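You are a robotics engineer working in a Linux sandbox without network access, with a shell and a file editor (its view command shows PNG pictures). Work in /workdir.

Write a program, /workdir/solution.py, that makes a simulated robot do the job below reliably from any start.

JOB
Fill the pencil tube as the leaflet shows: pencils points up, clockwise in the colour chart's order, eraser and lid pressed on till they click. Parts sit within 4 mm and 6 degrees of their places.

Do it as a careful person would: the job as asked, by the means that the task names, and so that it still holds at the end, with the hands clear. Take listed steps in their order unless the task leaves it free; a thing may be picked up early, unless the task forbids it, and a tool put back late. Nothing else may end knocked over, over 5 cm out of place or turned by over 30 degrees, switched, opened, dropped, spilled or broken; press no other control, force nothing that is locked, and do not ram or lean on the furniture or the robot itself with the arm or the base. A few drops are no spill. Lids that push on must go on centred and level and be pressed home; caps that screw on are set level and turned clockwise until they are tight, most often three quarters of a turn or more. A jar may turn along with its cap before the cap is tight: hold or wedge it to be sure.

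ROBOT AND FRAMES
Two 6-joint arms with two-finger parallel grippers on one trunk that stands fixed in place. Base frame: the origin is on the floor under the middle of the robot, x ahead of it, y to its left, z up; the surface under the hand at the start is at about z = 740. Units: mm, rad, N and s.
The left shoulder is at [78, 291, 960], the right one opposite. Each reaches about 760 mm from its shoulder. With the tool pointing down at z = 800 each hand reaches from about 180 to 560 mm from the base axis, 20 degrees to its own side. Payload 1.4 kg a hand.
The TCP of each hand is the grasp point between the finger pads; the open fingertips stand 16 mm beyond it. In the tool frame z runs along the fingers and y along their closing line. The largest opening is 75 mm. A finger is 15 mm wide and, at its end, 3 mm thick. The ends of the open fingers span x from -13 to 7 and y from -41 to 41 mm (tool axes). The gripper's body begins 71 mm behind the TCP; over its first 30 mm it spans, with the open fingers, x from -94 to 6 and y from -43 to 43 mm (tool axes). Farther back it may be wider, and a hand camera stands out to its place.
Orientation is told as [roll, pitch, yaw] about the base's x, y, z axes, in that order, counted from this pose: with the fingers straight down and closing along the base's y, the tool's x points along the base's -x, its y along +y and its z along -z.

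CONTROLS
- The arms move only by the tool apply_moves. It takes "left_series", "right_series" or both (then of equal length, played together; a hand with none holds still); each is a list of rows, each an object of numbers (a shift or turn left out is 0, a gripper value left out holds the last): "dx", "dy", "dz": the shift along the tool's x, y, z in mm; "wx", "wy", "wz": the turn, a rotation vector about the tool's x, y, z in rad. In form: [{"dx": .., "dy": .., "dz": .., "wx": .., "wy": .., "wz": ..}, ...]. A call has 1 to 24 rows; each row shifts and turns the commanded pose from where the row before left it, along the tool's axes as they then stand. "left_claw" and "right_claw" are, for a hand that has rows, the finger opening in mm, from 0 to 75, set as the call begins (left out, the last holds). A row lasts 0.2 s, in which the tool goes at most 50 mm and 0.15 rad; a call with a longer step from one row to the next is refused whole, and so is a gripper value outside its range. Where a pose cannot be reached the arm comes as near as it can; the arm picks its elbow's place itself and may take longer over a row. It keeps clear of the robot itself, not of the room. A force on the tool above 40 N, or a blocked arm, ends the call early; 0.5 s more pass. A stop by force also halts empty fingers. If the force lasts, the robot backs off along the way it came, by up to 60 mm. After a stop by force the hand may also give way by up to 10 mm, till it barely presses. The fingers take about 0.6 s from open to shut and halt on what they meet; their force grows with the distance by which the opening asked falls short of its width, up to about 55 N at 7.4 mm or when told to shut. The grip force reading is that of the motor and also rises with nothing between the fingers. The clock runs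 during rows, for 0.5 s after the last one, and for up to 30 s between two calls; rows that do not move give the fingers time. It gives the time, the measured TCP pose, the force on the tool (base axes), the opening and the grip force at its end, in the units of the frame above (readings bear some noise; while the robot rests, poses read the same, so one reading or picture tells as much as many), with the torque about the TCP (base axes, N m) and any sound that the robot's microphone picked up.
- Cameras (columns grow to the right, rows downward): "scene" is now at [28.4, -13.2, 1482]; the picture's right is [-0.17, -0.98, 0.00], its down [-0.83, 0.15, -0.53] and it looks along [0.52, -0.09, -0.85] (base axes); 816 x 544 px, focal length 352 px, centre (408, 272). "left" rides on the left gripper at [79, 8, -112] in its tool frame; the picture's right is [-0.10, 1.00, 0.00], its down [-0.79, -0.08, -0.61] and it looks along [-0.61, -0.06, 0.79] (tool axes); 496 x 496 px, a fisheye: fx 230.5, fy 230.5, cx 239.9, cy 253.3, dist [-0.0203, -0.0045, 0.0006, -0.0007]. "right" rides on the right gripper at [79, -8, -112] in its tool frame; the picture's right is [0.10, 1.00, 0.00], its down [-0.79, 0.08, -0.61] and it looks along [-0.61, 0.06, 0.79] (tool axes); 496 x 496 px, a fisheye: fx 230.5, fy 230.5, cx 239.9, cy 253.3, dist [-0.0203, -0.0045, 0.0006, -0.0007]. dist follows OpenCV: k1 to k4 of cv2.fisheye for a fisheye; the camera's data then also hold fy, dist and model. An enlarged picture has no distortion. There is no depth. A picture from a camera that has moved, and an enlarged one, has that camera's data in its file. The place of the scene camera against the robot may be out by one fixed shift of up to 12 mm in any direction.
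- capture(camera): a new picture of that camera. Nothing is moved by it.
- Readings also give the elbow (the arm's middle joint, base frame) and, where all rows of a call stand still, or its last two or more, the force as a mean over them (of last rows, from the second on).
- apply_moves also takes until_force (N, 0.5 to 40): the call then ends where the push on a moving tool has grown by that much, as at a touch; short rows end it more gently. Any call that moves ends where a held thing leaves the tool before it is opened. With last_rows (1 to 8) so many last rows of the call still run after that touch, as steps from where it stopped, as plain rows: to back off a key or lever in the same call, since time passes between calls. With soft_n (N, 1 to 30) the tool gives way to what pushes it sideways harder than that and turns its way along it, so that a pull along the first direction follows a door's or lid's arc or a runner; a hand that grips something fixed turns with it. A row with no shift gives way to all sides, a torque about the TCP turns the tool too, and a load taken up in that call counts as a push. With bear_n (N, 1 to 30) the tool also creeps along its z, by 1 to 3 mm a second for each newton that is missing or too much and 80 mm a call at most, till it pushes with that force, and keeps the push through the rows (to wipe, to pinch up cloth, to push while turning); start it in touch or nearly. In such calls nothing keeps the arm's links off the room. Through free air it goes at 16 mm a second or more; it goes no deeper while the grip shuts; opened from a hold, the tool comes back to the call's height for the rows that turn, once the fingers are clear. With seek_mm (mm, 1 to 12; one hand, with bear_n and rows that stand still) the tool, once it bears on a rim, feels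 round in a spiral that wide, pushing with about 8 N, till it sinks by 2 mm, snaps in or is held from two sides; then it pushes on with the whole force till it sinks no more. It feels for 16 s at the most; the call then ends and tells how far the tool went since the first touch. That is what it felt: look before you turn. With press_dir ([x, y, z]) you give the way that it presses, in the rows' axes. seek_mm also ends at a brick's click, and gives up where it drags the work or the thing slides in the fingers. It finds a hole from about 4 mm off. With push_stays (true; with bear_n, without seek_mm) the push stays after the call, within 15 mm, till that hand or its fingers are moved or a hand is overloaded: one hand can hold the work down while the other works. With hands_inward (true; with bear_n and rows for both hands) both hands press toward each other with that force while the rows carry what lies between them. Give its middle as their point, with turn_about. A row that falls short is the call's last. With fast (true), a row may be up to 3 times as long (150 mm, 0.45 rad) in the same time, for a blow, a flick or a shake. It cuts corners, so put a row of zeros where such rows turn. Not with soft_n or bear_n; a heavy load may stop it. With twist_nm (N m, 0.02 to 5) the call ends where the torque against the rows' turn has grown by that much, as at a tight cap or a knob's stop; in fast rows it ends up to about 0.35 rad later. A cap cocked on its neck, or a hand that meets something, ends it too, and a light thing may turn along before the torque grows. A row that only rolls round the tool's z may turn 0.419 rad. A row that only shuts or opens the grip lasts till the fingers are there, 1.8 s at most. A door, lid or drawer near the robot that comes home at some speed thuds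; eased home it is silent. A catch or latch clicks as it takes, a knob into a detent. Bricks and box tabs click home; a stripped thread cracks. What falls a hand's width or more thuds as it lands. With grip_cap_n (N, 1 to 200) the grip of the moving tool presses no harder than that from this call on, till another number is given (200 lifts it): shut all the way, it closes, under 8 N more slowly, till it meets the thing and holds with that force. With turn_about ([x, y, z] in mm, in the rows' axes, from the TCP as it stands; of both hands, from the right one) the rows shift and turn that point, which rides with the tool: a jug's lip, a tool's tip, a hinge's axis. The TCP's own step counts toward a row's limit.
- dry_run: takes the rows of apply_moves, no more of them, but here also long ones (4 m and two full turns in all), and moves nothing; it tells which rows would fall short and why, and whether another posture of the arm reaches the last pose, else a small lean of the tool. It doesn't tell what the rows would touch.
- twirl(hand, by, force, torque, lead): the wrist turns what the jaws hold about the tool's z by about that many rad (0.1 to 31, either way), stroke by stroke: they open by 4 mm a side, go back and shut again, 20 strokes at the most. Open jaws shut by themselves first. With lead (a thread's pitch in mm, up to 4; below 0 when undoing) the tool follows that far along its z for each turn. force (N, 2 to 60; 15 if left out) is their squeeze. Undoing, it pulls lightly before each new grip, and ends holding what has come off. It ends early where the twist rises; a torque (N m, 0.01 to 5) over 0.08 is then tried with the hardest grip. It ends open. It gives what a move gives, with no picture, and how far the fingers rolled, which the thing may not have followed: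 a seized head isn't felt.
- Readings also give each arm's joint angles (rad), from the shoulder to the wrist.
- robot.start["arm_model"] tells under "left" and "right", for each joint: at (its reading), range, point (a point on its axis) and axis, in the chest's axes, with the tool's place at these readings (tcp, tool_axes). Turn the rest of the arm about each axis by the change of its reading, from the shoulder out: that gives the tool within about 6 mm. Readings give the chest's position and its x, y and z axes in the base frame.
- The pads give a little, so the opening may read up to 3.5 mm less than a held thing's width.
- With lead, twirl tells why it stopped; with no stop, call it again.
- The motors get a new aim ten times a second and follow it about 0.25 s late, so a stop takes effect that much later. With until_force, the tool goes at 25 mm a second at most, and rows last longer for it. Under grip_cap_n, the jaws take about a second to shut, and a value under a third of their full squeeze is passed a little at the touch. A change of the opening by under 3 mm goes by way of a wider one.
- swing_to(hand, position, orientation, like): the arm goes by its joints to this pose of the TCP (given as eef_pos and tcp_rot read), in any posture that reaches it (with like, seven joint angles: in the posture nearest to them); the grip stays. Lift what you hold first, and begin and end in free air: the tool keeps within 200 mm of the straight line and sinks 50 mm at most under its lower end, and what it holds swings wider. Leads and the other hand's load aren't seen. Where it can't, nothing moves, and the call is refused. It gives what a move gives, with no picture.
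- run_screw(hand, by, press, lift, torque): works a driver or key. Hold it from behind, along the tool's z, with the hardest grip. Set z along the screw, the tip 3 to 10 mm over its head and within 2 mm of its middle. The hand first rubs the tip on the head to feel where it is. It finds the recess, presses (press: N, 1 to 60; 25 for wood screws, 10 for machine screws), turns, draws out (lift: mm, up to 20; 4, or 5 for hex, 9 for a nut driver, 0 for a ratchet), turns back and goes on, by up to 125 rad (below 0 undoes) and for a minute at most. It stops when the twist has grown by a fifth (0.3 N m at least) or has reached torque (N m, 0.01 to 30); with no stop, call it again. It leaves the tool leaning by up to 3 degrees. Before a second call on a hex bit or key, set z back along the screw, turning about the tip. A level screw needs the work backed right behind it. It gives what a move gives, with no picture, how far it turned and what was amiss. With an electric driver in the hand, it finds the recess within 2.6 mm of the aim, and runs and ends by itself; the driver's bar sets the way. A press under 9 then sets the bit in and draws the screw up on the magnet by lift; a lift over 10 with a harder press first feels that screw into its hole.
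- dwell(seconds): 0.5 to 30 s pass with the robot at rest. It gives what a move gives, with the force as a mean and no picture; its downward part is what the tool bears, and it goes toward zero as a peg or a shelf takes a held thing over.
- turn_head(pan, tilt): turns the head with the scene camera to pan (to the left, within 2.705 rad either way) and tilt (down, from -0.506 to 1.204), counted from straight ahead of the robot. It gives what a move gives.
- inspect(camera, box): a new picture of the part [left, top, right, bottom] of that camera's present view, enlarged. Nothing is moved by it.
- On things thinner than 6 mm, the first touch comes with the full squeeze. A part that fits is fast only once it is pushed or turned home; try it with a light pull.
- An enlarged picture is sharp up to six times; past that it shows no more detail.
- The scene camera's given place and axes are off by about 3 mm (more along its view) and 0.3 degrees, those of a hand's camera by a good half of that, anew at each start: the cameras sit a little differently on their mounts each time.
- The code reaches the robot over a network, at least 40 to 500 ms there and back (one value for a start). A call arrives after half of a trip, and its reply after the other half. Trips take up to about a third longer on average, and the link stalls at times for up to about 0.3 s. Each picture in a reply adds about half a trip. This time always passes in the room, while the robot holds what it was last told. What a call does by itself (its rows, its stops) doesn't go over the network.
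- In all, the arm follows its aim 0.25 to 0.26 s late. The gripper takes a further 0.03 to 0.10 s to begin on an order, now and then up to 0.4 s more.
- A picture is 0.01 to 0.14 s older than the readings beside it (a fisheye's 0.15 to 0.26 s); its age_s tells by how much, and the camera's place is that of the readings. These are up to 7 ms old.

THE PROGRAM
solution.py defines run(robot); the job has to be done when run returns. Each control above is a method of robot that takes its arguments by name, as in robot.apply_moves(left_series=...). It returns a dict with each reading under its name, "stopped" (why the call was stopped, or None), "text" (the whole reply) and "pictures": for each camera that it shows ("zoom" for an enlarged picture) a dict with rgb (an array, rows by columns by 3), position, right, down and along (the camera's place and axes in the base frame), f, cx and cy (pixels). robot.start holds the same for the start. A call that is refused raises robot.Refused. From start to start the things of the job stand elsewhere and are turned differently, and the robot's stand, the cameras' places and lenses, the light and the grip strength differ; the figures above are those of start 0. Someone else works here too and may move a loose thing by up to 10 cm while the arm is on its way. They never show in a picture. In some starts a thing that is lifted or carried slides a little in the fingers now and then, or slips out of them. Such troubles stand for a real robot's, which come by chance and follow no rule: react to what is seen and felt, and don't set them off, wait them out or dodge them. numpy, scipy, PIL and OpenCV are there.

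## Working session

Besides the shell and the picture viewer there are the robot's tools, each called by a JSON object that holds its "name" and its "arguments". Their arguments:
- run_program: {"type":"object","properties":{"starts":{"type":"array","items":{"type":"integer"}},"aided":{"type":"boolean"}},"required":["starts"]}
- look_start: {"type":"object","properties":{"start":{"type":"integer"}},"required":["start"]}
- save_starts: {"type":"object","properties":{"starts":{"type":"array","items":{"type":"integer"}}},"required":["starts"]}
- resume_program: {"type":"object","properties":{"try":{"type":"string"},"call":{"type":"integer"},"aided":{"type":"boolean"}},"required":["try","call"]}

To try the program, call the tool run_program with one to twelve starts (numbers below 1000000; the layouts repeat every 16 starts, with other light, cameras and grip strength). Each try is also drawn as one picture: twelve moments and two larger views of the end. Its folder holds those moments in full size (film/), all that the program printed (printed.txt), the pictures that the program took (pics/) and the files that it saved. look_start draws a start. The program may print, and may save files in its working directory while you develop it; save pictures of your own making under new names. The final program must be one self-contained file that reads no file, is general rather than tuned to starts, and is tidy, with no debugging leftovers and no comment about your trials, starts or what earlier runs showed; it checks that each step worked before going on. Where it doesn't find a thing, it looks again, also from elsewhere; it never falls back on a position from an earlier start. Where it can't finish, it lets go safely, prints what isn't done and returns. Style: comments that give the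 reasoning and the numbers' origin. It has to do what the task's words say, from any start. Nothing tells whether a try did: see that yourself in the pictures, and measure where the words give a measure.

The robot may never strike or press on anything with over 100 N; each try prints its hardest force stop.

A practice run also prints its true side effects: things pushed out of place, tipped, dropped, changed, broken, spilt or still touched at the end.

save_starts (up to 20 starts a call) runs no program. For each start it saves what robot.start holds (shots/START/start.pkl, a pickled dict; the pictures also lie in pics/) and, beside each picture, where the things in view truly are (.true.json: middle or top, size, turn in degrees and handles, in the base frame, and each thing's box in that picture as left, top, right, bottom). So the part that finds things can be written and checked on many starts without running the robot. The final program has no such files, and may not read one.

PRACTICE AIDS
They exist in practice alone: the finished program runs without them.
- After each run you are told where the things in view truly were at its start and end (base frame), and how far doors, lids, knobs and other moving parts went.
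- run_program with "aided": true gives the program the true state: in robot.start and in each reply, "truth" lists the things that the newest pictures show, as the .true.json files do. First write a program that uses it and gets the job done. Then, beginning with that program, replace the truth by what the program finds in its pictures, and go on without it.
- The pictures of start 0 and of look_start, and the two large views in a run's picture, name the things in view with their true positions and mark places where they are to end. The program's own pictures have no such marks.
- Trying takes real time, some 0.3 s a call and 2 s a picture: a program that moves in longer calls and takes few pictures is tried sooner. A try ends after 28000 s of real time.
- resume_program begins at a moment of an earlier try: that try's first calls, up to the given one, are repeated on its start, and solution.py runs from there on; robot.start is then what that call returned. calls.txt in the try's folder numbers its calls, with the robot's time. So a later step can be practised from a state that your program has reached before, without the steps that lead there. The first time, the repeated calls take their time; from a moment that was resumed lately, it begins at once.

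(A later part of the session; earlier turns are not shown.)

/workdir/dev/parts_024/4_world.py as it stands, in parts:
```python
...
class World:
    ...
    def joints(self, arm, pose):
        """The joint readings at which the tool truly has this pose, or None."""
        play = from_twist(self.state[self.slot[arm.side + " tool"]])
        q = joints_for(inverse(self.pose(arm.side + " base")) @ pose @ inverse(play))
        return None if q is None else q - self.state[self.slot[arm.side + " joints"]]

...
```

```bash
cd /workdir/dev; cat parts/7_job.py | tail -n +301; cat h.py | head -120; cat wrapper.py
```

```text
        arm.holds = name
        pose, tool = world.pose(name), rig.tool(arm)
        at_pads = carry(pose, Z * carry(inverse(pose), carry(tool, PAD))[2])
        centred = shifted(pose, -tool[:3, 1] * carry(inverse(tool), at_pads)[1])
        world.attach(name, arm.side + " tool", centred, SETTLING, tool)

    def lift(self, arm, height):
        self.rig.glide(arm, shifted(self.rig.tool(arm), Z * height), PAD, 8)

    def lower(self, arm, pose):
        """Go down to a pose in short steps, or until the table bears the fingers or their load."""
        rig = self.rig
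        for _ in range(5):
            height = rig.tool(arm)[2, 3] - pose[2, 3]
            rig.steer(arm, shifted(pose, Z * max(height - 4, 0)), PAD, allowance(1.5, 0.03), 4, 0.5)
            if not 1 < rig.tool(arm)[2, 3] - pose[2, 3] < height - 1.2:
                break
        rig.relax(arm)

    def back_off(self, arm, opening):
        """Open the fingers and draw them off what is between them."""
        arm.holds = None
        self.rig.claw(arm, opening)
        self.rig.glide(arm, backed(self.rig.tool(arm), 48), PAD, 8, stride=20, leg=25)

    def set_down(self, arm, taker):
        """Put the held part on the table, lowering it until the table bears it, and let go."""
        rig, name = self.rig, arm.holds
        rig.park(arm)
        with suppress(Setback):  # even unseen it has to be put down
            self.see_load(arm, [arm.side])
        grip = self.bare_place(arm, taker)
        rig.travel(arm, self.reach(arm, shifted(grip, 45 * Z)))
        rig.glide(arm, shifted(grip, 8 * Z), PAD, 2, 0.03, leg=20)
        self.lower(arm, shifted(grip, -12 * Z))
        pose = self.world.pose(name)
        gap = carry(pose, SHAPES[name].skin)[:, 2].min() - TABLE
        self.world.attach(name, None, shifted(pose, -Z * gap), spread(4, 0.03))
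        self.back_off(arm, PARTS[name].opening)
        rig.park(arm)

    def pick(self, name):
        """Take a loose part, if possible with a hold from which the job can go on."""
        plans = list(self.plans(name))
        direct = [plan for plan in plans if min(plan.taking, plan.fitting) > HOPELESS]
        # A tilt of 0.6 rad keeps both the hand's camera off the table and the wrist low.
        plan = max(direct or plans, key=lambda plan: (min(plan.taking, plan.fitting) if direct else plan.taking)
                   - 0.5 * abs(plan.tilt - 0.6))
        if plan.taking <= HOPELESS:
            raise Setback(f"no hand reaches the {name}")
        self.take(plan.arm, name, plan.grip, PARTS[name].opening)
        if not self.entered(name):
            self.lift(plan.arm, 35)
        return plan.arm

    def hand_over(self, giver):
        """Pass a pencil to the other hand, which takes it from above, next to its point."""
        rig, world, name = self.rig, self.world, giver.holds
        taker = self.other(giver)
        tilt = self.fitting_tilt(taker, name)[1]
        origin, axis = (v * [1, giver.outward, 1] for v in HANDOVER)
        held, options = world.relative(giver.side + " tool", name), []
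        on_flats = bearing(held[:, 1]) - np.pi / 2  # the giver's pads have settled on two flats
        for spin in np.radians(np.arange(0, 360, 20)):
            pose = along(origin, axis) @ frame(turn=Z * spin)
            for flat in on_flats + np.radians(np.arange(0, 360, 60)):
                grip = frame(turn=Z * flat) @ gripping(Z * PARTS[name].grip, 0, tilt)
                room = min(room_left(world.joints(arm, backed(pose @ tool, distance)))
                           for arm, tool in ((giver, held), (taker, grip)) for distance in (0, 65))
                options.append((room, pose @ held, grip))
        _, offer, grip = max(options, key=lambda option: option[0])
        rig.travel(giver, self.reach(giver, offer))
        self.see_load(giver, ["scene", giver.side])  # the giver's own camera sees it end on
        self.take(taker, name, lambda: world.pose(name) @ grip, 30)
        self.back_off(giver, 30)
        rig.park(giver)
        return taker

    def approach(self, arm, heading):
        """Carry the held part over its mouth and bring it down to just above that."""
        rig, top = self.rig, self.clear_height(arm.holds)
        rig.travel(arm, self.reach(arm, self.over(arm, top, heading)))
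        self.see_load(arm, [arm.side, "scene"])
        self.gauge(arm, ["scene"] if top > 30 else [arm.side], 0)
        if top > 30:  # down between the pencils, in short legs that stay within their gaps
            rig.glide(arm, self.over(arm, top - 15, heading), self.on_load(arm), 1.5)
            self.gauge(arm, [arm.side], 0.1)
            rig.glide(arm, self.over(arm, 14, heading), self.on_load(arm), 2.5, leg=24)
            self.gauge(arm, [arm.side], 0.1)
        rig.glide(arm, self.over(arm, 7, heading), self.on_load(arm), 1.5, leg=20)

    def sink(self, arm, heading):
        """Lower the held part into its mouth. False if it lands on the rim instead.

        A step that makes no way is followed by a shorter one with more push: aiming far below
        what bears the part would only drive the hand sideways.
        """
        rig, world, name = self.rig, self.world, arm.holds
        part = PARTS[name]
        # A pencil slides the rest of its way, as the fingers must stay above the others' points.
        end = (POINTS + 18 - self.hold(arm)[0] if name in PENCILS else part.seat) - part.mouth
        clicks, leg, push, unseen = rig.clicks, 4.0, 0, 0
        height = self.foot(name)[2]
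        for _ in range(40):
            leg = min(leg, max((height - end) / 2, 3))
            goal = self.over(arm, max(height - leg, end - 1), heading)
            try:
                rig.steer(arm, goal, self.on_load(arm, max(-height, 0)), allowance(0.6), 4, push)
            except Setback:  # a hard push may be stopped as a blocked arm, even as the part clicks
                return rig.clicks > clicks
            gone = height - self.foot(name)[2]
            height, unseen = height - gone, unseen + gone
            if rig.clicks > clicks if part.press else height < end + 1.5:
                return True
            # Under a hard push the arm gives, which its readings show as way made.
            stalled = gone < min(0.3 * leg, 1) or push > 8 and part.press
            if stalled:
                leg, push = 2, push + min(2 + push / 3, 3.5)
            else:
                leg, push = np.clip(1.6 * gone, 2, 9), push * (gone < leg)
            if (stalled and push > 3) or unseen > 20:
                world.loosen(part.base, NUDGE)
                foot, unseen = self.gauge(arm, [arm.side], 0.5), 0
                height = foot[2]
                if rig.clicks > clicks:
                    return True
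                # On the rim, more than 6 N would only build up until the hand jumps aside.
                on_rim = height > (-2 if part.press else -6)
                if push > max(part.press, 9) or (on_rim and (push > 6 or np.hypot(*foot[:2]) > 1.5)):
                    break
        if part.press:  # a click between two calls goes unheard; then the full push vouches for it
            return push > part.press and height < end + 2
        return height < max(end + 3, -15)

    def insert(self, arm, heading):
        """Line the held part up just above its mouth and sink it, afresh if it does not go in."""
        rig, name = self.rig, arm.holds
        for _ in range(5):
            if self.gauge(arm, [arm.side, "scene"], 0.3)[2] > 0:
                rig.glide(arm, self.over(arm, 2.5, heading), self.on_load(arm), 0.6, stride=4)
            if self.sink(arm, heading):
                return self.pressed.add(name)
            rig.relax(arm)
            if name in PENCILS:
                self.follow_turn()
            rig.glide(arm, self.over(arm, 5, heading), self.on_load(arm), 2, stride=5, leg=12)
        raise Setback(f"the {name} does not go home on the {PARTS[name].base}")

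    def release(self, arm):
        """Let go of the held part and measure, from the hand and from the head, that it is home."""
        rig, world, name = self.rig, self.world, arm.holds
        base, play = PARTS[name].base, PARTS[name].play
        rig.relax(arm)
        if name in PENCILS and np.hypot(*self.gauge(arm, ["scene"], 1)[:2]) > 6:
            raise Setback(f"the {name} has missed its hole")
        held = world.relative(name, base)
        seat, drop = frame(self.seat(name), Z * bearing(held[:, 0])), max(held[2, 3] - PARTS[name].seat, 0)
        leeway = spread((play, play, 2 + min(drop, 4)), (play / 70, play / 70, 0.1))
        world.attach(name, base, world.pose(base) @ seat, leeway)
        self.back_off(arm, PARTS[name].opening)
        for other in {base, world.parent[base]} - {None, "holder"}:
            world.loosen(other, NUDGE)
        seen = rig.look(arm.side, [name, base])[name]
        rig.park(arm)
        if name in PENCILS:
            self.follow_turn()
        from_head = rig.look("scene", [name, base])[name]
        # From above, the hand's camera may take a neighbour for a pencil.
        seen = from_head or (seen and (from_head is None or name not in PENCILS))
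        if not seen:  # it may have stuck where it was let go
            world.attach(name, base, world.pose(base) @ held, spread((1, 1, 3 + drop / 2), (0.03, 0.03, 0.1)))
        if not (seen and self.is_home(name)):
            raise Setback(f"the {name} does not sit home")
        if name in PENCILS:  # its hole tells its place better than the pictures do
            world.attach(name, base, world.pose(base) @ seat, leeway)

    # -- the steps

    def fit(self, name):
        """Bring a part home from whatever state it is in, if need be by way of the table."""
        arm = next((arm for arm in self.arms if arm.holds == name), None)
        for _ in range(4):
            if arm is None:
                self.finder.locate(name)
                if self.is_home(name):
                    return
                arm = self.pick(name)
            if self.suits(arm):
                break
            fitter = max(self.arms, key=lambda arm: self.fitting_tilt(arm, name)[0])
            self.set_down(arm, self.other(fitter) if name in PENCILS else fitter)
            arm = None
        else:
            raise Setback(f"no hand reaches both the {name} and the {PARTS[name].base}")
        if name in PENCILS and self.hold(arm)[0] < 100:
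            arm = self.hand_over(arm)
        if self.entered(name):
            heading = bearing(self.rig.tool(arm)[:, 1]) - np.pi / 2
        else:
            heading = self.fitting_heading(arm, name, self.hold(arm)[1])[1]
            if name == PENCILS[0]:
                self.choose_first_hole(heading)
            self.approach(arm, heading)
        self.insert(arm, heading)
        self.release(arm)

    def choose_first_hole(self, heading):
        """The last holes, which are the hardest to see, are to face the head and the hand."""
        insert = self.world.pose("insert")
        to_head = unit(self.world.pose("scene")[:2, 3] - insert[:2, 3])
        open_side = bearing(to_head - [np.cos(heading), np.sin(heading)])
        self.first_hole = round((open_side - bearing(insert[:, 0])) / (2 * np.pi / 10) - 0.5)

    def lose(self, arm):
        """The load has slipped out. Over its mouth it may have fallen in, so it is sought there first."""
        name, arm.holds = arm.holds, None
        base = PARTS[name].base
        if self.world.knows(base) and np.hypot(*self.foot(name)[:2]) < 6:
            self.world.attach(name, None, self.world.pose(base) @ frame(self.seat(name)), spread((1, 1, 3), 0.02))
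        else:
            self.world.forget(name)

    def recover(self):
        """After a setback: feel what is still held, draw both hands away and find the holder."""
        for arm in sorted(self.arms, key=lambda arm: bool(arm.holds)):
            name = arm.holds
            if name:
                self.rig.claw(arm, 0, PARTS[name].squeeze)
                if arm.width < 0.4 * PARTS[name].width:
                    self.lose(arm)
            if arm.parked:
                continue
            self.rig.relax(arm)
            if not arm.holds:
                self.back_off(arm, max(arm.opening, min(arm.width + 12, 75)))
            elif self.world.knows(PARTS[name].base) and np.hypot(*self.foot(name)[:2]) < 60:
                self.lift(arm, max(self.clear_height(name) - self.foot(name)[2], 1))
            self.rig.park(arm)
        if self.finder.locate("holder") and self.world.parent.get("insert") == "tube":
            self.world.loosen("insert", spread(0, (0, 0, 0.15)))  # it may have been turned as well
        self.follow_turn()

    def persist(self, name):
        """Try a step several times; True once it has worked."""
        for attempt, self.veer in enumerate((0, 0, 0.6, -0.6, 0, 1.2, -1.2, 0)):
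            try:
                if attempt or not self.world.knows("holder"):
                    self.recover()
                self.fit(name)
                return True
            except Setback as setback:
                print(f"{name}: {setback}")
        return False

    def work(self):
        """Do all steps in their order; gives the parts that are not fitted."""
        for arm in self.arms:
            self.rig.park(arm)
        self.finder.begin()
        left = list(itertools.dropwhile(self.persist, PARTS))
        if left:
            self.leave()
        return left

    def leave(self):
        """Give up safely: put down what is held and get the hands out of the way."""
        for _ in range(3):
            with suppress(Setback):
                self.recover()
            with suppress(Setback):
                for arm in self.arms:
                    if arm.holds:
                        self.set_down(arm, arm)
                return


def run(robot):
    left = Job(robot).work()
    print("Not fitted: " + ", ".join(left) if left else "The pencil tube is filled and closed.")
"""dev harness"""
import sys,os,time,pickle,json,traceback,zlib
sys.path.insert(0,'/workdir/dev')
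import sol
from sol import *
from t1 import draw
NAMES={'round stone holder':'holder','short card tube':'tube','ten-hole insert':'insert','round cap eraser':'eraser','tall clear lid':'lid',**{c+' drawing pencil':c for c in PENCILS}}
np.set_printoptions(precision=1,suppress=True,linewidth=220)
LIGHT=False
class Spy:
    def __init__(s,robot,n=0): s.r=robot;s.n=n;s.start=robot.start;s.Refused=robot.Refused;s.truth={};s.wall={}
    def __getattr__(s,k):
        if k.startswith('__'): raise AttributeError(k)
        def call(**a):
            t=time.time();r=getattr(s.r,k)(**a);s.wall[k]=s.wall.get(k,0)+np.array([time.time()-t,1]);s.n+=1;s.last=r
            for p in r.get('pictures',{}).values(): s.data=p
            if r.get('heard'): log(f'{s.n} HEARD',r['heard'],k)
            if r.get('stopped'): log(f'{s.n} STOPPED',r['stopped'])
            for t in r.get('truth') or []: s.truth[NAMES.get(t['name'],t['name'])]={**t,'n':s.n}
            return r
        return call
def log(*a): print(*a,file=LOG)
def install(robot,n=0):
    global LOG,SPY
    LOG=open('log.txt','w',buffering=1);os.makedirs('L',exist_ok=True);SPY=spy=Spy(robot,n)
    def wrap_(cls,name,f):
        o=getattr(cls,name);setattr(cls,name,lambda s,*a,**k:f(o,s,*a,**k))
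    Q={}
    def fit(o,s,pic,name):
        f=o(s,pic,name);Q[name]=f;Q['pic']=pic;return f
    wrap_(World,'fit',fit)
    def enl(o,s,cam,box):
        p=o(s,cam,box);Q['w']=LIGHT or pickle.dumps(s.world);return p
    wrap_(Rig,'enlarged',enl)
    def save(s,cam,names):
        if LIGHT: return
        d=dict(spy.data);d['rgb']=cv2.imencode('.jpg',d['rgb'][:,:,::-1],[1,97])[1]
        open(f'L/{spy.n:04d}.pkl','wb').write(zlib.compress(pickle.dumps((cam,names,d,s.views[cam].wood,Q['w'],pickle.dumps(s.world))),1))
    def look(o,s,cam,names,*a,**k):
        t=time.process_time();r=o(s,cam,names,*a,**k);save(s,cam,names);w=s.world
        x=' '.join(f"{n}:"+(f"q{Q[n].quality:.2f}/{Q[n].count} d{np.linalg.norm(Q[n].twist[:3]):.1f}" if Q.get(n) else 'hid') for n in names[:4])
        n=names[0];b=PARTS[n].base if n!='holder' else None;e=''
        if w.knows(n) and w.parent[n] is not None and w.knows(b):
            T=w.relative(n,b);e=f'| {T[:3,3]} lean {(T[:2,2]*1e3).astype(int)} sd {np.sqrt(np.diag(w.doubt(n,b)[0])[:3])}'
        t=spy.truth.get(n)
        if t and w.knows(n) and t.get('n')==spy.n: e+=f' T{(np.array(t["centre"])-carry(w.pose(n),Z*SHAPES[n].height/2)).round().astype(int)}'
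        log(f'{spy.n} LOOK {cam} f{spy.data["f"]:.0f} {x} {e}');return r
    wrap_(Rig,'look',look)
    def conf(o,s,name,g):
        r=o(s,name,g);cam=g.camera;poses=g.poses;save(s.rig,cam,[name]);log(f'{spy.n} CONFIRM {name} {r} g{g.score:.2f}',s.world.pose(name)[:3,3] if r else poses[0][:3,3]);return r
    wrap_(Finder,'confirm',conf)
    def extra():
        r=spy.last;return (f" STOP {r['stopped']}" if r.get('stopped') else '')+''.join(f' [{k}: {v}]' for k,v in r.items() if not k.startswith(('left_','right_','chest','head','left joints','right joints')) and k not in('heard','stopped','text','time','pictures','truth'))
    def steer(o,s,arm,goal,point,allowed,stride,push=None):
        m=s.miss(arm,goal,point);f=lambda v,d=1:' '.join(f'{x:.{d}f}' for x in v)
        Q['push']=push
        try: o(s,arm,goal,point,allowed,stride,push)
        finally:
            Q['push']=None
            m2=s.miss(arm,goal,point)
            log(f'{spy.n}  s{arm.side[0]} {allowed[0]} {f(m[:3])} > {f(m2[:3])} r {f(m2[3:]*1e3,0)}',*([f"F {f(arm.force,0)} push {push:.0f} z {(s.world.relative(arm.holds,PARTS[arm.holds].base) if arm.holds else s.tool(arm))[2,3]:.1f}"] if push is not None else []),extra())
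    wrap_(Rig,'steer',steer)
    def travel(o,s,arm,goal,**k):
        try: return o(s,arm,goal,**k)
        finally: log(f'{spy.n} TRAVEL {arm.side} t={spy.last.get("time")} to {s.tool(arm)[:3,3]} room {room_left(goal):.2f} w{arm.width:.1f}',extra())
    wrap_(Rig,'travel',travel)
    def claw(o,s,arm,*a,**k):
        o(s,arm,*a,**k);log(f'{spy.n} CLAW {arm.side} {a} w{arm.width} grip {spy.last[arm.side+"_gripper_force"]} F{arm.force}',extra())
    wrap_(Rig,'claw',claw)
    for nm in('fit','take','approach','insert','sink','release','hand_over','recover','set_down'):
        def f(o,s,*a,nm=nm,**k):
            ck(s);log(f'{spy.n} == {nm}',*[x for x in a if isinstance(x,(str,float,int))]);return o(s,*a,**k)
        if hasattr(Job,nm): wrap_(Job,nm,f)
    JL=open('joints.jsonl','w',buffering=1)
    def play(o,s,arm,aims,*a,**k):
        q0,a0,n0=arm.q.copy(),arm.aim.copy(),spy.n;r=o(s,arm,aims,*a,**k);f=sys._getframe(3).f_code.co_name
        print(json.dumps(dict(n=spy.n,side=arm.side,by=f,holds=arm.holds,ok=r,rows=len(aims),push=None if Q.get('push') is None else float(Q['push']),**{k:np.round(v,5).tolist() for k,v in dict(q0=q0,a0=a0,q1=arm.q,a1=arm.aim,F=arm.force,up=arm.slack[1],dn=arm.slack[-1]).items()})),file=JL);return r
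    wrap_(Rig,'play',play)
    sol.print=lambda *a:(log(spy.n,'PRINT',*a),print(spy.n,*a))
    return spy
def ck(job):
    if LIGHT: return
    r=job.rig.robot;job.rig.robot=None
    V={k:(v.rgb,dict(v.__dict__)) for k,v in job.rig.views.items()}
    for v in job.rig.views.values(): v.rgb=None
    open(f'L/ck{SPY.n:04d}.pkl','wb').write(zlib.compress(pickle.dumps(job),1));job.rig.robot=r
    for k,v in job.rig.views.items(): v.rgb=V[k][0]
def restore(robot,run,n):
    spy=install(robot,n);job=pickle.loads(zlib.decompress(open(f'/workdir/runs/{run}/L/ck{n:04d}.pkl','rb').read()));job.rig.robot=spy;return job
import sys
sys.path.insert(0,'/workdir/dev')
import h
from h import *
def run(robot):
    t0=time.time()
    try: sol.run(install(robot))
    except Exception: log(traceback.format_exc(limit=-3));print('CRASH')
    log('wall',time.time()-t0,h.SPY.wall,'cpu',time.process_time())
```

```bash
cd /workdir/dev; cat /tmp/g.py; cat fs.py; cat er.py; cat pl.py; cat ed.py
```

```text
import pickle,numpy as np
from scipy.ndimage import binary_erosion
O=sum((pickle.load(open(f'/tmp/fs{k}.pkl','rb')) for k in(0,1)),[]);heights=np.arange(-40,60,.5)
def scan(o):
    plain=binary_erosion(o['plain'],iterations=6);body=plain&(heights>10);colours=o['colours']
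    if body.sum()<16: return None
    own = np.median(colours[:3, body], axis=1, keepdims=True)
    votes = np.clip(2 - np.median(np.linalg.norm(colours[:3] - own, axis=-1), axis=0) / 0.45, -1, 1)
    alike = np.linalg.norm(colours[3:] - own[1], axis=-1).max(0) < 0.9
    sums = np.cumsum(votes * plain * ~(alike & (votes > 0)))
    if np.ptp(heights[sums < sums.min() + 5]) > 12: return None
    e=sums.argmin();f=lambda k:colours[:3].take(e+np.array(k),1,mode='clip').mean(1)
    return heights[e]-o['exp']-o['prior'],np.median(np.linalg.norm(f(range(2,7))-f(range(-6,-1)),axis=-1))
for key in((False,True),(True,True),(False,False)):
    A=[(o,scan(o)) for o in O if (o['cam']=='scene',o['z']>940)==key];B=[a for a in A if a[1]]
    print(key,len(A),len(B),'off',np.percentile([a[1][0] for a in B],[2,10,50,90,98]).round(1),'step',np.percentile([a[1][1] for a in B],[2,5,10,50]).round(1))
    for o,(d,s) in B:
        if abs(d)>4.5 or s<1: print('  ',o['run'][-2:],o['n'],o['name'],o['ph'],f'off {d:.1f} step {s:.1f}',o['E'])
"""record the scans of all in-hand pencil looks of a run, for tuning the end test"""
from pl import *
import sol,glob,os
runs=sorted(os.path.basename(d) for d in glob.glob('/workdir/runs/024_start*'))[int(sys.argv[1])::2]
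I=index(runs);out=[];cur={}
class Stop(Exception): pass
def pf(picture,pose,seen):
    eye, heights = inverse(pose)[:3, 3], np.arange(-40, 60, 0.5)
    aside = unit(np.cross(Z, eye))
    lines = np.outer(heights, Z) + np.outer((-2, 0, 2, -6.5, 6.5), aside)[:, None]
    plain = np.all([seen(line + 7 * unit(eye)) for line in lines[:3]], axis=0)
    colours = colour_features(picture.sample(picture.project(carry(pose, lines))) / picture.wood)
    # height on this line at which the estimate from before the look has its foot
    px=picture.project(carry(pose,lines[1]));p0=picture.project(cur['start'][:3,3])
    out.append({**cur['i'],'plain':plain,'colours':colours,'exp':0.4 - 2.4 * abs(eye[2]) / np.hypot(*eye[:2]),'prior':heights[np.linalg.norm(px-p0,axis=1).argmin()]});raise Stop
sol.pencil_foot=pf
for i in I:
    if i['ph'] not in('approach','insert','sink'): continue
    cam,names,pic,w0,w=get(i['run'],i['n']);name=i['name']
    if cam=='scene' and w0.pose(name)[2,3]<940: continue
    for b in names[:0:-1]:
        w0.loosen(b,FIT_FLOOR/2);g=w0.fit(pic,b)
        if g and g.quality>.5: w0.accept(g)
    cur.update(i={**i,'z':w0.pose(name)[2,3]},start=w0.relative(name,cam))
    with suppress(Stop): w0.fit(pic,name)
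pickle.dump(out,open(f'/tmp/fs{sys.argv[1]}.pkl','wb'))
from show import *
import sol,copy
def test(run,ns):
    for n in ns:
        cam,names,pic,w0,w=get(run,n);r=[]
        for flip in(np.eye(4),frame(Z*24,X*np.pi)):
            v=copy.deepcopy(w);v.attach('eraser',None,w.pose('eraser')@flip,spread(1.5,.03));f=v.fit(pic,'eraser');r.append(f'{f.quality:.2f}/{f.count}')
        print(n,cam,*r)
test('024_start57',(183,186,189,191,193))
SHAPES['eraser']=Shape([[(2.6,1.5,SMOOTH),(3.8,0,LINE),(7.7,0,SMOOTH),(8.5,0.8,SMOOTH),(8.5,21.5,SMOOTH),(7.8,23.3,SMOOTH),(6.0,24,SMOOTH),(0,24,SMOOTH)]],[(0,8.5,0,22),(0,7,22,24)],[("rubber",on_axis(2,7,12,17,22))])
test('024_start57',(183,186,189,191,193))
"""index of the pencil looks of run 023 with the truth of the middle"""
from show import *
import re
def index(runs):
    out=[]
    for run in runs:
        H=np.zeros(3);ph=''
        for l in open(f'/workdir/runs/{run}/log.txt'):
            m=re.search(r'T\[(.*)\]',l);w=l.split()
            if len(w)>2 and w[1]=='==':
                ph=w[2]
                if ph=='fit': k=int(w[0])
            if len(w)>4 and w[1]=='LOOK':
                T=np.array(m[1].split(),float) if m else None;n=w[4].split(':')[0]
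                if n in('tube','insert') and ph=='release' and m: H=T
                if n in PENCILS and m: out.append(dict(run=run,n=int(w[0]),cam=w[2],f=float(w[3][1:]),name=n,ph=ph,E=T-H,k=k,hid='hid' in w[4],q=0 if 'hid' in w[4] else float(w[4].split('q')[-1].split('/')[0])))
    return out
RUNS=[f'023_start{s}' for s in(35,37,38,39,41,42,44,46,47,48,49,52)]
if __name__=='__main__':
    I=index(RUNS);bad={(i['run'],i['k']) for i in I if i['ph'] in('approach','insert','sink','release') and np.hypot(*i['E'][:2])>4.5};R={}
    for i in I:
        if (i['run'],i['k']) in bad or i['hid'] or i['ph'] not in('approach','insert','release'): continue
        cam,names,pic,w0,w=get(i['run'],i['n']);T=w.relative(i['name'],cam);hid=w.blinds(cam);C=w.pose(i['name'])
        def lk(zs):
            p=np.array(on_axis(*zs),float);ok=pic.shows(carry(T,p))&~hid(carry(C,p),i['name'])
            return pic.like(i['name'],carry(T,p[ok])).mean() if ok.any() else np.nan
        R.setdefault((i['name'],i['ph']=='release',cam=='scene'),[]).append((lk(range(4,150,6)),lk(range(-14,-6,2))))
    for k in PENCILS:
        s=''
        for key in((k,False,False),(k,False,True),(k,True,False),(k,True,True)):
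            a=np.array(R.get(key,[[np.nan]*2]));s+=f' | in {np.nanpercentile(a[:,0],[5,50]).round(2)}'+(f' out {np.nanpercentile(a[:,1],[50,95]).round(2)}' if not key[1] else '')
        print(k.ljust(7),s)
class F:
    def __init__(s,f): s.f='/workdir/dev/'+f; s.s=open(s.f).read()
    def sub(s,a,b,n=1):
        assert s.s.count(a)==n or (n==0 and a in s.s),(s.s.count(a),a); s.s=s.s.replace(a,b); open(s.f,'w').write(s.s)
    def cut(s,a,b,new):
        i=s.s.index(a);j=s.s.index(b,i) if b else len(s.s);s.s=s.s[:i]+new+s.s[j:]; open(s.f,'w').write(s.s)
HEAD,ARM,SHP,PIC,WLD,RIG,FND,JOB=[F('parts/'+n+'.py') for n in '0_head 1_arm 2_shapes 3_picture 4_world 5_rig 6_find 7_job'.split()]
```

```bash
cd /workdir/runs; seg(){ awk -v a=$2 -v b=$3 '$1+0>=a && $1+0<=b' $1/log.txt | cut -c1-165; }; seg 024_start45 758 776; echo; seg 024_start53 532 548; echo; seg 024_start55 505 530; echo; seg 024_start53 866 882
```

```text
760 LOOK scene f2152 blue:q1.00/28 d0.3 insert:q0.78/33 d0.0 | [ -5.6 -17.4   2.5] lean [4 3] sd [0.5 0.6 0.5] T[ 0  1 -1]
760 == fit purple
761 LOOK scene f2152 purple:q0.77/80 d2.4  T[ 1 -1  0]
761 == take purple 19
762 TRAVEL left t=1149.1 to [437.   27.8 857.1] room 1.04 w19.6 
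763 LOOK left f818 purple:q0.80/80 d1.7  T[ 1 -1  0]
764  sl 6.0 21.0 2.1 -34.4 > -0.5 0.2 9.4 r 6 -3 -1 
765  sl 6.0 -0.5 0.2 9.4 > 1.9 -2.9 4.0 r -7 -10 0 
766 LOOK left f893 purple:q0.78/80 d1.4  T[ 1 -1  0]
767  sl 2.5 15.7 -1.9 -30.6 > 1.9 1.1 4.1 r -2 -4 2 
768  sl 2.5 1.9 1.1 4.1 > 0.4 1.6 2.4 r -2 2 2 
769 LOOK left f952 purple:q0.91/78 d1.5  T[ 1 -1 -1]
770 STOPPED stopped in row 3 (left hand): the force on the tool passed its limit at 40 N (the readings are from after the stop); the commanded pose is now the measur
772  sl 1.8 9.2 1.0 -19.6 > 3.4 3.6 -1.7 r -1 2 2  [stops so far: 1, the hardest at 40 N]
772 PRINT purple: the left arm was stopped: stopped in row 3 (left hand): the force on the tool passed its limit at 40 N (the readings are from after the stop); the 
772 == recover
774 CLAW left (31.6,) w31.3 grip 0.1 F[-0.1 -0.9 -0.6]  [stops so far: 1, the hardest at 40 N]
775  sl 8.0 -8.6 0.1 23.2 > -1.4 -1.0 -1.4 r 15 -9 12  [stops so far: 1, the hardest at 40 N]
776  sl 8.0 -10.1 -0.9 21.7 > 0.5 -1.1 0.9 r -0 -2 -0  [stops so far: 1, the hardest at 40 N]

532 LOOK scene f2253 teal:q0.91/25 d0.4 insert:q0.87/40 d0.6 | [ 15.  -10.8   1.9] lean [0 6] sd [0.6 0.6 0.7] T[ 5  2 -1]
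532 == fit blue
533 LOOK scene f2253 blue:q0.89/80 d0.7  T[3 1 0]
533 == take blue 19
535 TRAVEL left t=743.5 to [439.7 121.  862.4] room 1.13 w19.1 
536 LOOK left f769 blue:q0.89/80 d0.9  T[3 1 0]
537  sl 6.0 13.5 1.4 -41.2 > 3.2 -0.5 12.0 r -4 -17 0 
538  sl 6.0 3.2 -0.5 12.0 > 1.1 -0.0 0.7 r 1 2 4 
539 LOOK left f885 blue:q0.92/80 d1.9  T[3 1 0]
540  sl 2.5 14.8 1.3 -34.0 > 4.4 -2.6 6.2 r -4 -16 -1 
541  sl 2.5 4.4 -2.6 6.2 > 0.0 0.1 2.9 r 6 5 1 
542  sl 2.5 0.0 0.1 2.9 > 1.8 0.1 2.1 r 3 -1 2 
543 LOOK left f972 blue:q0.87/78 d2.6  T[3 1 0]
544 STOPPED stopped in row 3 (left hand): the force on the tool passed its limit at 40 N (the readings are from after the stop); the commanded pose is now the measur
546  sl 1.8 9.9 -2.6 -20.2 > 2.9 -1.1 -2.3 r -6 -0 -6  [stops so far: 1, the hardest at 40 N]
546 PRINT blue: the left arm was stopped: stopped in row 3 (left hand): the force on the tool passed its limit at 40 N (the readings are from after the stop); the co
546 == recover
548 CLAW left (31.1,) w31.0 grip 0.1 F[-1.6  0.5  0.3]  [stops so far: 1, the hardest at 40 N]

505  sr 1.5 -0.4 0.1 -7.4 > -2.2 -0.4 -4.4 r 7 4 38 
506  sr 1.5 -2.2 -0.4 -4.4 > -0.6 -0.4 -1.7 r 7 1 38 
506 == insert 0.5717007432534469
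507 LOOK right f422 teal:hid insert:q0.79/51 d0.4 tube:q0.80/74 d1.4 | [ 14.9 -12.4  88.6] lean [6 3] sd [1.1 1.9 1.7] T[-1 -4  1]
508 LOOK scene f1886 teal:q1.00/19 d1.8 insert:q0.91/28 d0.1 tube:q0.87/116 d0.1 | [ 13.8 -11.4  89.6] lean [8 2] sd [0.6 0.6 1.2] T[ 1 -4  0]
509  sr 0.6 -0.2 1.3 -7.3 > 0.4 -1.0 -1.2 r -0 0 46 
510  sr 0.6 0.4 -1.0 -1.2 > -0.6 1.1 -1.1 r 5 1 51 
511  sr 0.6 -0.6 1.1 -1.1 > -0.2 1.5 -1.3 r 3 0 55 
512  sr 0.6 -0.2 1.5 -1.3 > -0.3 -0.1 -1.0 r 1 1 48 
512 == sink 0.5717007432534469
513  sr 0.6 -0.4 -0.1 -4.0 > 0.9 -1.5 -1.1 r -3 -6 38 F -3 0 0 push 0 z 80.4 
514  sr 0.6 0.9 -1.6 -4.7 > -1.9 -1.0 -2.3 r 1 7 35 F 2 -0 3 push 0 z 78.1 
515  sr 0.6 -1.9 -1.0 -3.7 > -1.7 -1.3 -3.3 r 2 7 32 F 1 -0 3 push 0 z 77.6 
516  sr 0.6 -1.7 -1.3 -2.0 > -0.8 -0.8 -1.5 r -0 0 43 F 0 -1 3 push 2 z 77.1 
517 LOOK right f426 teal:hid insert:q0.78/47 d0.3 tube:q0.80/83 d0.2 | [ 15.8 -11.1  77.3] lean [-1  3] sd [1.4 2.2 1.5] T[ 1 -3  0]
518  sr 0.6 -0.4 -0.7 -2.0 > -1.6 -0.8 -1.0 r -2 5 49 F -3 -0 6 push 5 z 76.3 
519  sr 0.6 -1.6 -0.8 -2.0 > -2.2 -0.8 -1.3 r -2 5 47 F -5 1 5 push 5 z 75.6 
520  sr 0.6 -2.2 -0.8 -2.0 > 13.7 3.1 23.1 r 17 -65 46 F 4 0 1 push 5 z 50.4 
521 LOOK right f482 teal:hid insert:q0.76/47 d0.1 tube:q0.81/112 d1.5 | [ 8.3 -0.6 50.5] lean [ 28 -63] sd [1.9 3.  1.6] T[ 5 -2 -1]
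522  sr 0.6 9.3 4.5 -3.0 > 7.2 2.3 4.5 r 2 -22 68 F 5 -1 1 push 0 z 42.9 
522 == release
524 LOOK scene f1886 teal:hid insert:q0.66/28 d0.3 tube:q0.90/115 d0.3 | [10.8 -3.7 42.7] lean [  0 -20] sd [3.4 5.3 2.4] T[ 4 -1 -2]
524 PRINT teal: the teal has missed its hole
524 == recover
525 CLAW right (0, 20) w6.1 grip 21.9 F[ 3.4 -0.6  0.5] 
527  sr 8.0 0.0 0.0 41.1 > 1.5 0.8 1.6 r -1 -0 2 
528  sr 8.0 0.5 0.3 41.6 > 0.1 -0.8 -0.8 r -3 6 -2 
529  sr 8.0 0.5 -0.1 41.2 > 0.8 0.6 -0.3 r -3 20 -2 
530  sr 8.0 1.3 0.5 40.9 > 0.7 -0.2 -2.4 r -3 7 -1 

866  sr 0.6 -1.3 -0.7 -2.0 > -1.4 -0.2 -1.9 r 1 3 -11 F -0 -0 3 push 0 z 51.0  [stops so far: 1, the hardest at 40 N]
867  sr 0.6 -1.4 -0.2 -2.0 > 0.6 -0.5 4.2 r 6 -15 -12 F -0 1 2 push 2 z 44.8  [stops so far: 1, the hardest at 40 N]
867 == release
869 LOOK scene f2253 brown:q0.39/15 d3.3 insert:q0.81/23 d0.2 tube:q0.95/111 d0.2 | [-18.4   0.4  44.8] lean [  8 -15] sd [2.9 4.7 1.9] T[ 3  3 -2]
870 LOOK right f595 brown:hid insert:q0.86/26 d0.1 tube:q0.91/103 d0.8 | [-18.6  -0.7  44.7] lean [  7 -15] sd [4.5 7.7 2.9] T[ 3  4 -2]
871 LOOK scene f2253 brown:q0.99/18 d0.3 insert:q0.89/22 d0.2 tube:q0.95/111 d0.1 | [-18.7  -0.6  44.6] lean [  5 -12] sd [1.3 0.5 2.9] T[ 3  4 -2]
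872 CLAW right (19,) w19.3 grip 0.0 F[ 0.5 -1.2  0.1]  [stops so far: 1, the hardest at 40 N]
873  sr 8.0 -9.3 -8.5 21.3 > -1.6 -1.2 -2.4 r -2 5 2  [stops so far: 1, the hardest at 40 N]
874  sr 8.0 -10.9 -9.7 18.9 > 0.2 -1.1 0.7 r -0 3 -1  [stops so far: 1, the hardest at 40 N]
875 LOOK right f343 brown:q0.70/52 d10.6 insert:q0.72/22 d1.7 | [-19.3  -0.9  12.7] lean [ -7 -10] sd [0.6 0.7 1.3] T[  2   6 -11]
876 TRAVEL right t=1182.9 to [ 240.6 -546.9 1050.7] room 0.74 w19.3  [stops so far: 1, the hardest at 40 N]
879 LOOK scene f2253 brown:q0.50/44 d1.2 insert:q0.99/30 d0.1 | [-19.2  -1.1  11.4] lean [  1 -18] sd [0.5 0.5 0.7] T[  1   5 -10]
879 PRINT brown: the brown does not sit home
879 == recover
880 LOOK scene f2262 holder:q0.78/96 d0.1  T[3 3 0]
881 == fit brown
882 LOOK scene f2253 brown:q0.56/44 d0.3 | [-19.   -1.3  11.5] lean [  1 -18] sd [0.7 0.6 0.7] T[  1   5 -10]
882 == take brown 19
```

```bash
cd /workdir/runs; cat > /tmp/j.py <<'E'
import json,sys,numpy as np
np.set_printoptions(precision=0,suppress=True,linewidth=200)
run,a,b=sys.argv[1],int(sys.argv[2]),int(sys.argv[3])
for l in open(f'/workdir/runs/{run}/joints.jsonl'):
    d=json.loads(l)
    if a<=d['n']<=b and d['rows']:
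        g=lambda k:np.array(d[k])*1e3
        print(d['n'],d['side'][0],d['by'],d['rows'],'moved',g('q1')-g('q0'),'aim-q0',g('a1')-g('q0'),'lead',g('a1')-g('q1'),'up',g('up')[1:4],'dn',g('dn')[1:4],'q',(g('q1')[1:4]))
E
python3 /tmp/j.py 024_start45 690 776 | grep ' l '; echo; python3 /tmp/j.py 024_start53 470 560 | grep ' l '
```

```text
762 l travel 19 moved [-1618.   933.  -316.  -353.  -368.  -586.] aim-q0 [-1619.   959.  -349.  -360.  -382.  -599.] lead [ -1.  26. -33.  -7. -15. -13.] up [47. 19. 20.] dn [23. 15. 39.] q [ 564. 1653.  460.]
764 l steer 3 moved [  36.  119.    0. -139.   18.   23.] aim-q0 [  39.  142.   -7. -156.   23.   33.] lead [  3.  23.  -8. -17.   4.  10.] up [47. 19. 20.] dn [23. 15. 39.] q [ 684. 1651.  323.]
765 l steer 1 moved [ -0. -14.  -4.  30.  -5.   4.] aim-q0 [  2. -39. -24.  47. -16.  13.] lead [  2. -25. -20.  17. -11.   9.] up [30. 19. 20.] dn [23. 15. 23.] q [ 670. 1648.  353.]
767 l steer 3 moved [ 14. 104. -23. -95.   9.  13.] aim-q0 [  21.  124.  -41. -112.   15.   23.] lead [  7.  20. -19. -16.   6.  10.] up [30. 19. 18.] dn [24. 18. 23.] q [ 774. 1625.  260.]
768 l steer 1 moved [-0. -1. -3. -1. -3.  2.] aim-q0 [  4. -31.  -9. -10. -19.  11.] lead [  4. -30.  -7.  -9. -16.   9.] up [23. 19. 18.] dn [24. 19. 18.] q [ 773. 1622.  258.]
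772 l steer 2 moved [  2.  58. -23. -36.   0.   3.] aim-q0 [  4.  59. -24. -37.  -0.   2.] lead [ 1.  1. -0. -0. -0. -1.] up [23. 19. 18.] dn [28. 19. 18.] q [ 830. 1599.  222.]
773 l relax 1 moved [ 1.  0. -0.  1. -1. -1.] aim-q0 [ 1. -1.  0. -0. -2. -1.] lead [ 0. -1.  1. -1. -1.  0.] up [23. 19. 18.] dn [28. 19. 18.] q [ 830. 1598.  223.]
775 l steer 2 moved [  0. -77.  27.  47.  22.   2.] aim-q0 [  -0. -101.   44.   64.   28.   -0.] lead [ -1. -24.  17.  16.   7.  -2.] up [23. 19. 18.] dn [28. 19. 18.] q [ 753. 1624.  269.]
776 l steer 2 moved [-22. -63.  17.  57. -30. -23.] aim-q0 [-27. -85.  28.  76. -45. -33.] lead [ -6. -23.  10.  18. -15. -10.] up [23. 18. 17.] dn [25. 19. 18.] q [ 691. 1641.  326.]

474 l steer 2 moved [  10. -106.   76.   16.   17.    6.] aim-q0 [  21. -120.   90.   32.   30.   16.] lead [ 11. -14.  14.  16.  13.   9.] up [48. 20. 12.] dn [29. 11. 35.] q [ 146. 2037. -394.]
475 l steer 2 moved [ 20. -77.  58.  26.  14.   1.] aim-q0 [ 28. -98.  74.  50.  25.   4.] lead [  8. -21.  16.  24.  11.   4.] up [48. 16. 14.] dn [18. 11. 35.] q [  69. 2094. -368.]
476 l travel 20 moved [1502. -432. -126. 1169. -375. -469.] aim-q0 [1510. -440. -155. 1189. -382. -482.] lead [  8.  -8. -29.  21.  -7. -12.] up [48. 16. 21.] dn [21. 11. 35.] q [-362. 1968.  800.]
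535 l travel 23 moved [-1393.   756.   -38.  -463.  -259.  -442.] aim-q0 [-1393.   772.   -28.  -483.  -269.  -455.] lead [ -1.  16.  10. -21. -10. -13.] up [48. 16. 21.] dn [21. 11. 35.] q [ 390. 1910.  346.]
537 l steer 4 moved [  17.  141.   27. -160.   11.   12.] aim-q0 [  26.  163.   33. -177.   20.   23.] lead [  9.  22.   5. -17.   8.  11.] up [48. 16. 21.] dn [21. 11. 35.] q [ 531. 1937.  188.]
538 l steer 1 moved [  1. -29.   1.   7.  -1.   6.] aim-q0 [  5. -48.   3.  28. -18.  13.] lead [  4. -19.   2.  22. -17.   7.] up [30.  9. 21.] dn [21. 11. 23.] q [ 503. 1938.  194.]
540 l steer 3 moved [ 21. 125. -17. -96.  11.  10.] aim-q0 [  26.  146.  -36. -116.   16.   18.] lead [  5.  21. -19. -20.   5.   8.] up [30.  9. 22.] dn [20. 11. 23.] q [ 629. 1920.  103.]
541 l steer 1 moved [ -1.  -3.   0. -20.  -0.   0.] aim-q0 [  3. -29. -13. -31.   1.  10.] lead [  4. -26. -13. -11.   2.  10.] up [24.  9. 22.] dn [20. 16. 21.] q [ 625. 1920.   82.]
542 l steer 1 moved [-2. -4. -0. 11.  0. -0.] aim-q0 [  3. -31.  -9.  28.  -1.  11.] lead [  4. -27.  -9.  17.  -1.  12.] up [24.  9. 22.] dn [24. 16. 14.] q [ 621. 1920.   93.]
546 l steer 2 moved [ -0.  67. -28. -37. -10.   1.] aim-q0 [ -0.  67. -28. -37. -10.   1.] lead [0. 0. 0. 0. 0. 0.] up [24.  9. 19.] dn [26. 16. 14.] q [ 688. 1893.   56.]
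547 l relax 1 moved [ 0.  0. -0.  0.  0.  0.] aim-q0 [ 0. -0. -2.  1. -2. -0.] lead [-0. -1. -1.  1. -2. -1.] up [24.  9. 19.] dn [26. 16. 14.] q [ 688. 1893.   56.]
549 l steer 2 moved [ -1. -86.  16.  59.  10.  -0.] aim-q0 [  -0. -107.   33.   73.   22.   -1.] lead [  0. -21.  17.  15.  12.  -1.] up [24.  9. 19.] dn [26. 16. 14.] q [ 602. 1909.  114.]
550 l steer 2 moved [-13. -73.  24.  60. -21. -13.] aim-q0 [-22. -93.  35.  79. -34. -27.] lead [ -9. -20.  11.  20. -13. -14.] up [24. 14. 16.] dn [22. 16. 14.] q [ 530. 1933.  173.]
552 l travel 25 moved [1360. -866.   27.  625.  258.  426.] aim-q0 [1359. -856.   23.  613.  255.  421.] lead [ -0.  10.  -4. -12.  -3.  -6.] up [24. 12. 19.] dn [21. 16. 14.] q [-337. 1960.  798.]
557 l travel 15 moved [-1395.   704.   -35.  -434.  -264.  -450.] aim-q0 [-1395.   718.   -52.  -451.  -278.  -462.] lead [ -0.  14. -17. -18. -14. -12.] up [24. 12. 19.] dn [21. 16. 14.] q [ 367. 1925.  364.]
559 l steer 2 moved [ 15.  68.  14. -87.   2.   7.] aim-q0 [  21.   87.   22. -101.   14.   17.] lead [  5.  19.   8. -14.  11.  10.] up [24. 12. 19.] dn [21. 16. 14.] q [ 435. 1938.  278.]
560 l steer 2 moved [ 17.  62.  -0. -82.  14.  14.] aim-q0 [ 21.  84.   3. -95.  20.  24.] lead [  4.  23.   4. -13.   6.  11.] up [20.  9. 19.] dn [21. 16. 14.] q [ 497. 1938.  196.]
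```

```bash
cd /workdir/runs; cat > /tmp/k.py <<'E'
import json,glob,numpy as np
np.set_printoptions(precision=2,suppress=True,linewidth=200)
FR=np.array([0.006, 0.022, 0.016, 0.018, 0.010, 0.009])
D=[[json.loads(l) for l in open(f)] for f in sorted(glob.glob('/workdir/runs/024_start*/joints.jsonl'))]
A=[d for r in D for d in r if d['by']=='steer' and d['push'] is None and not d['ok']]
print(len(A))
mv=np.array([np.subtract(d['q1'],d['q0']) for d in A]);lead=np.array([np.subtract(d['a1'],d['q1']) for d in A])
for j in range(6):
    for w in(1,-1):
        m=mv[:,j]*w>0.008
        print(j,w,m.sum(),np.percentile(w*lead[m,j]/FR[j],[0.5,2,10,50,90,98,99.5]),'learnt',np.percentile([d['up' if w>0 else 'dn'][j]/FR[j] for d in A],[0.5,2,10,50,90,98,99.5]))
# when does the shoulder's slack get inflated
for r,f in zip(D,sorted(glob.glob('/workdir/runs/024_start*'))):
    last={}
    for d in r:
        p=last.get(d['side'])
        if p and d['up'][1]>0.036>=p['up'][1]: print(f[-2:],p['n'],p['side'],p['by'],p['holds'],p['rows'],(np.subtract(p['q1'],p['q0'])*1e3).round(),(np.subtract(p['a1'],p['q1'])*1e3).round(),np.round(p['q1'],1))
        last[d['side']]=d
E
python3 /tmp/k.py | cut -c1-200 | head -70
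```

```text
4349
0 1 796 [-0.16  0.16  0.58  1.12  1.57  1.85  2.07] learnt [0.27 0.39 0.66 1.   1.46 1.78 1.84]
0 -1 314 [0.1  0.27 0.58 1.06 1.59 1.95 2.51] learnt [0.27 0.41 0.68 1.   1.43 1.86 2.01]
1 1 1086 [0.2  0.35 0.52 0.83 1.16 1.36 1.52] learnt [0.34 0.46 0.59 0.84 1.21 2.15 2.2 ]
1 -1 1326 [0.36 0.51 0.69 1.   1.37 1.62 1.82] learnt [0.46 0.58 0.76 1.03 1.36 1.57 1.82]
2 1 1627 [-0.36 -0.01  0.36  0.85  1.32  1.66  1.91] learnt [0.2  0.34 0.49 0.85 1.2  1.42 1.6 ]
2 -1 601 [0.17 0.39 0.71 1.23 1.75 2.16 2.43] learnt [0.51 0.64 0.82 1.26 1.62 1.97 2.09]
3 1 981 [0.2  0.37 0.59 1.01 1.44 1.72 2.06] learnt [0.35 0.51 0.71 1.02 1.38 1.58 2.17]
3 -1 2050 [0.13 0.31 0.62 1.06 1.5  1.78 2.  ] learnt [0.36 0.51 0.72 1.06 1.44 1.81 2.2 ]
4 1 819 [0.09 0.29 0.57 1.07 1.61 1.9  2.09] learnt [0.25 0.5  0.74 1.07 1.46 1.77 1.84]
4 -1 620 [0.38 0.52 0.83 1.3  1.81 2.13 2.26] learnt [0.64 0.69 0.99 1.33 1.75 2.02 2.14]
5 1 803 [0.35 0.45 0.68 1.11 1.52 1.75 1.81] learnt [0.44 0.61 0.82 1.11 1.46 1.63 1.83]
5 -1 629 [0.41 0.49 0.71 1.16 1.58 1.92 2.06] learnt [0.6  0.67 0.87 1.16 1.48 1.74 1.9 ]
45 166 left steer None 1 [-0. -0.  2. -3. -1. -1.] [  2.  41.  -5. -31. -14.   3.] [-0.5  0.7  1.9  0.1 -0.3 -0.4]
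45 256 left steer None 1 [-0. -0.  2. -1. -0. -0.] [  2.  38.  -6.  18. -11.  -7.] [-0.7  0.9  1.5  0.3 -0.4 -0.6]
45 340 left steer None 1 [-0.  0.  2. -4. -1. -0.] [  1.  41.  -9. -37. -18.   3.] [-0.3  0.6  2.  -0.1 -0.2 -0.3]
45 443 left steer None 1 [ 1. -0.  1. -4. -3.  1.] [  3.  39.  -7. -29. -26.   2.] [-0.6  0.8  1.7  0.1 -0.3 -0.5]
45 526 left steer None 1 [ 0.  1.  1. -6. -5. -3.] [  5.  40.  -7. -25. -22. -10.] [-0.8  1.   1.3  0.4 -0.4 -0.7]
45 615 left steer None 1 [-0.  0. -0. -0. -0. -0.] [  3.  40.  -5. -32.   3.  -5.] [-0.5  0.7  1.9  0.  -0.2 -0.4]
45 703 right steer blue 2 [ 0.  1. -1. -0.  0.  1.] [ 1. 40.  1. 56.  3.  7.] [ 0.1  0.6  1.6 -0.3 -0.5 -0.2]
45 792 left steer None 1 [ 0.  2.  1. -7. -5. -2.] [  4.  38. -11. -38. -20.   2.] [-0.7  0.8  1.6  0.2 -0.4 -0.5]
45 871 left steer None 1 [ 1.  1. -2.  3.  1.  1.] [  0.  39.  -5. -32. -17.  10.] [-0.4  0.7  2.  -0.  -0.2 -0.3]
45 976 left steer None 1 [ 0.  0.  0. -0.  0.  0.] [  2.  39. -10.  -8. -23.  -5.] [-0.7  0.9  1.4  0.3 -0.4 -0.6]
45 1061 left steer None 1 [-0.  1. -1. -0.  0.  1.] [  6.  42.   6. -61.   6.   3.] [-0.6  0.7  1.8  0.1 -0.3 -0.5]
53 372 left steer None 1 [ 0. -0.  1. -0.  0.  0.] [  2.  39.  -6.   1. -12. -11.] [-0.6  0.8  1.7  0.2 -0.3 -0.5]
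53 452 left steer None 1 [ 0.  0.  1. -5. -1. -0.] [  3.  40.  -1. -13. -16. -12.] [-0.8  1.   1.2  0.5 -0.4 -0.7]
53 657 left steer None 1 [-0.  0.  0.  1. -2. -1.] [  0.  39.  -5.   2. -23.  -0.] [-0.6  0.8  1.6  0.2 -0.3 -0.6]
53 808 left steer None 1 [-1. -1.  2. -1. -0. -1.] [  2.  39.  -5.  19.  -8. -15.] [-0.7  1.   1.3  0.4 -0.4 -0.7]
53 922 left steer None 1 [-1.  1. -1.  1. -1. -2.] [  1.  39.  -2. -25. -16. -11.] [-0.6  0.8  1.7  0.1 -0.3 -0.5]
57 588 right steer eraser 1 [-1.  4. -7.  6.  5.  0.] [  2.  38. -38.  11.  14.  -5.] [ 0.7  1.1  1.1 -0.4  0.   0. ]
```

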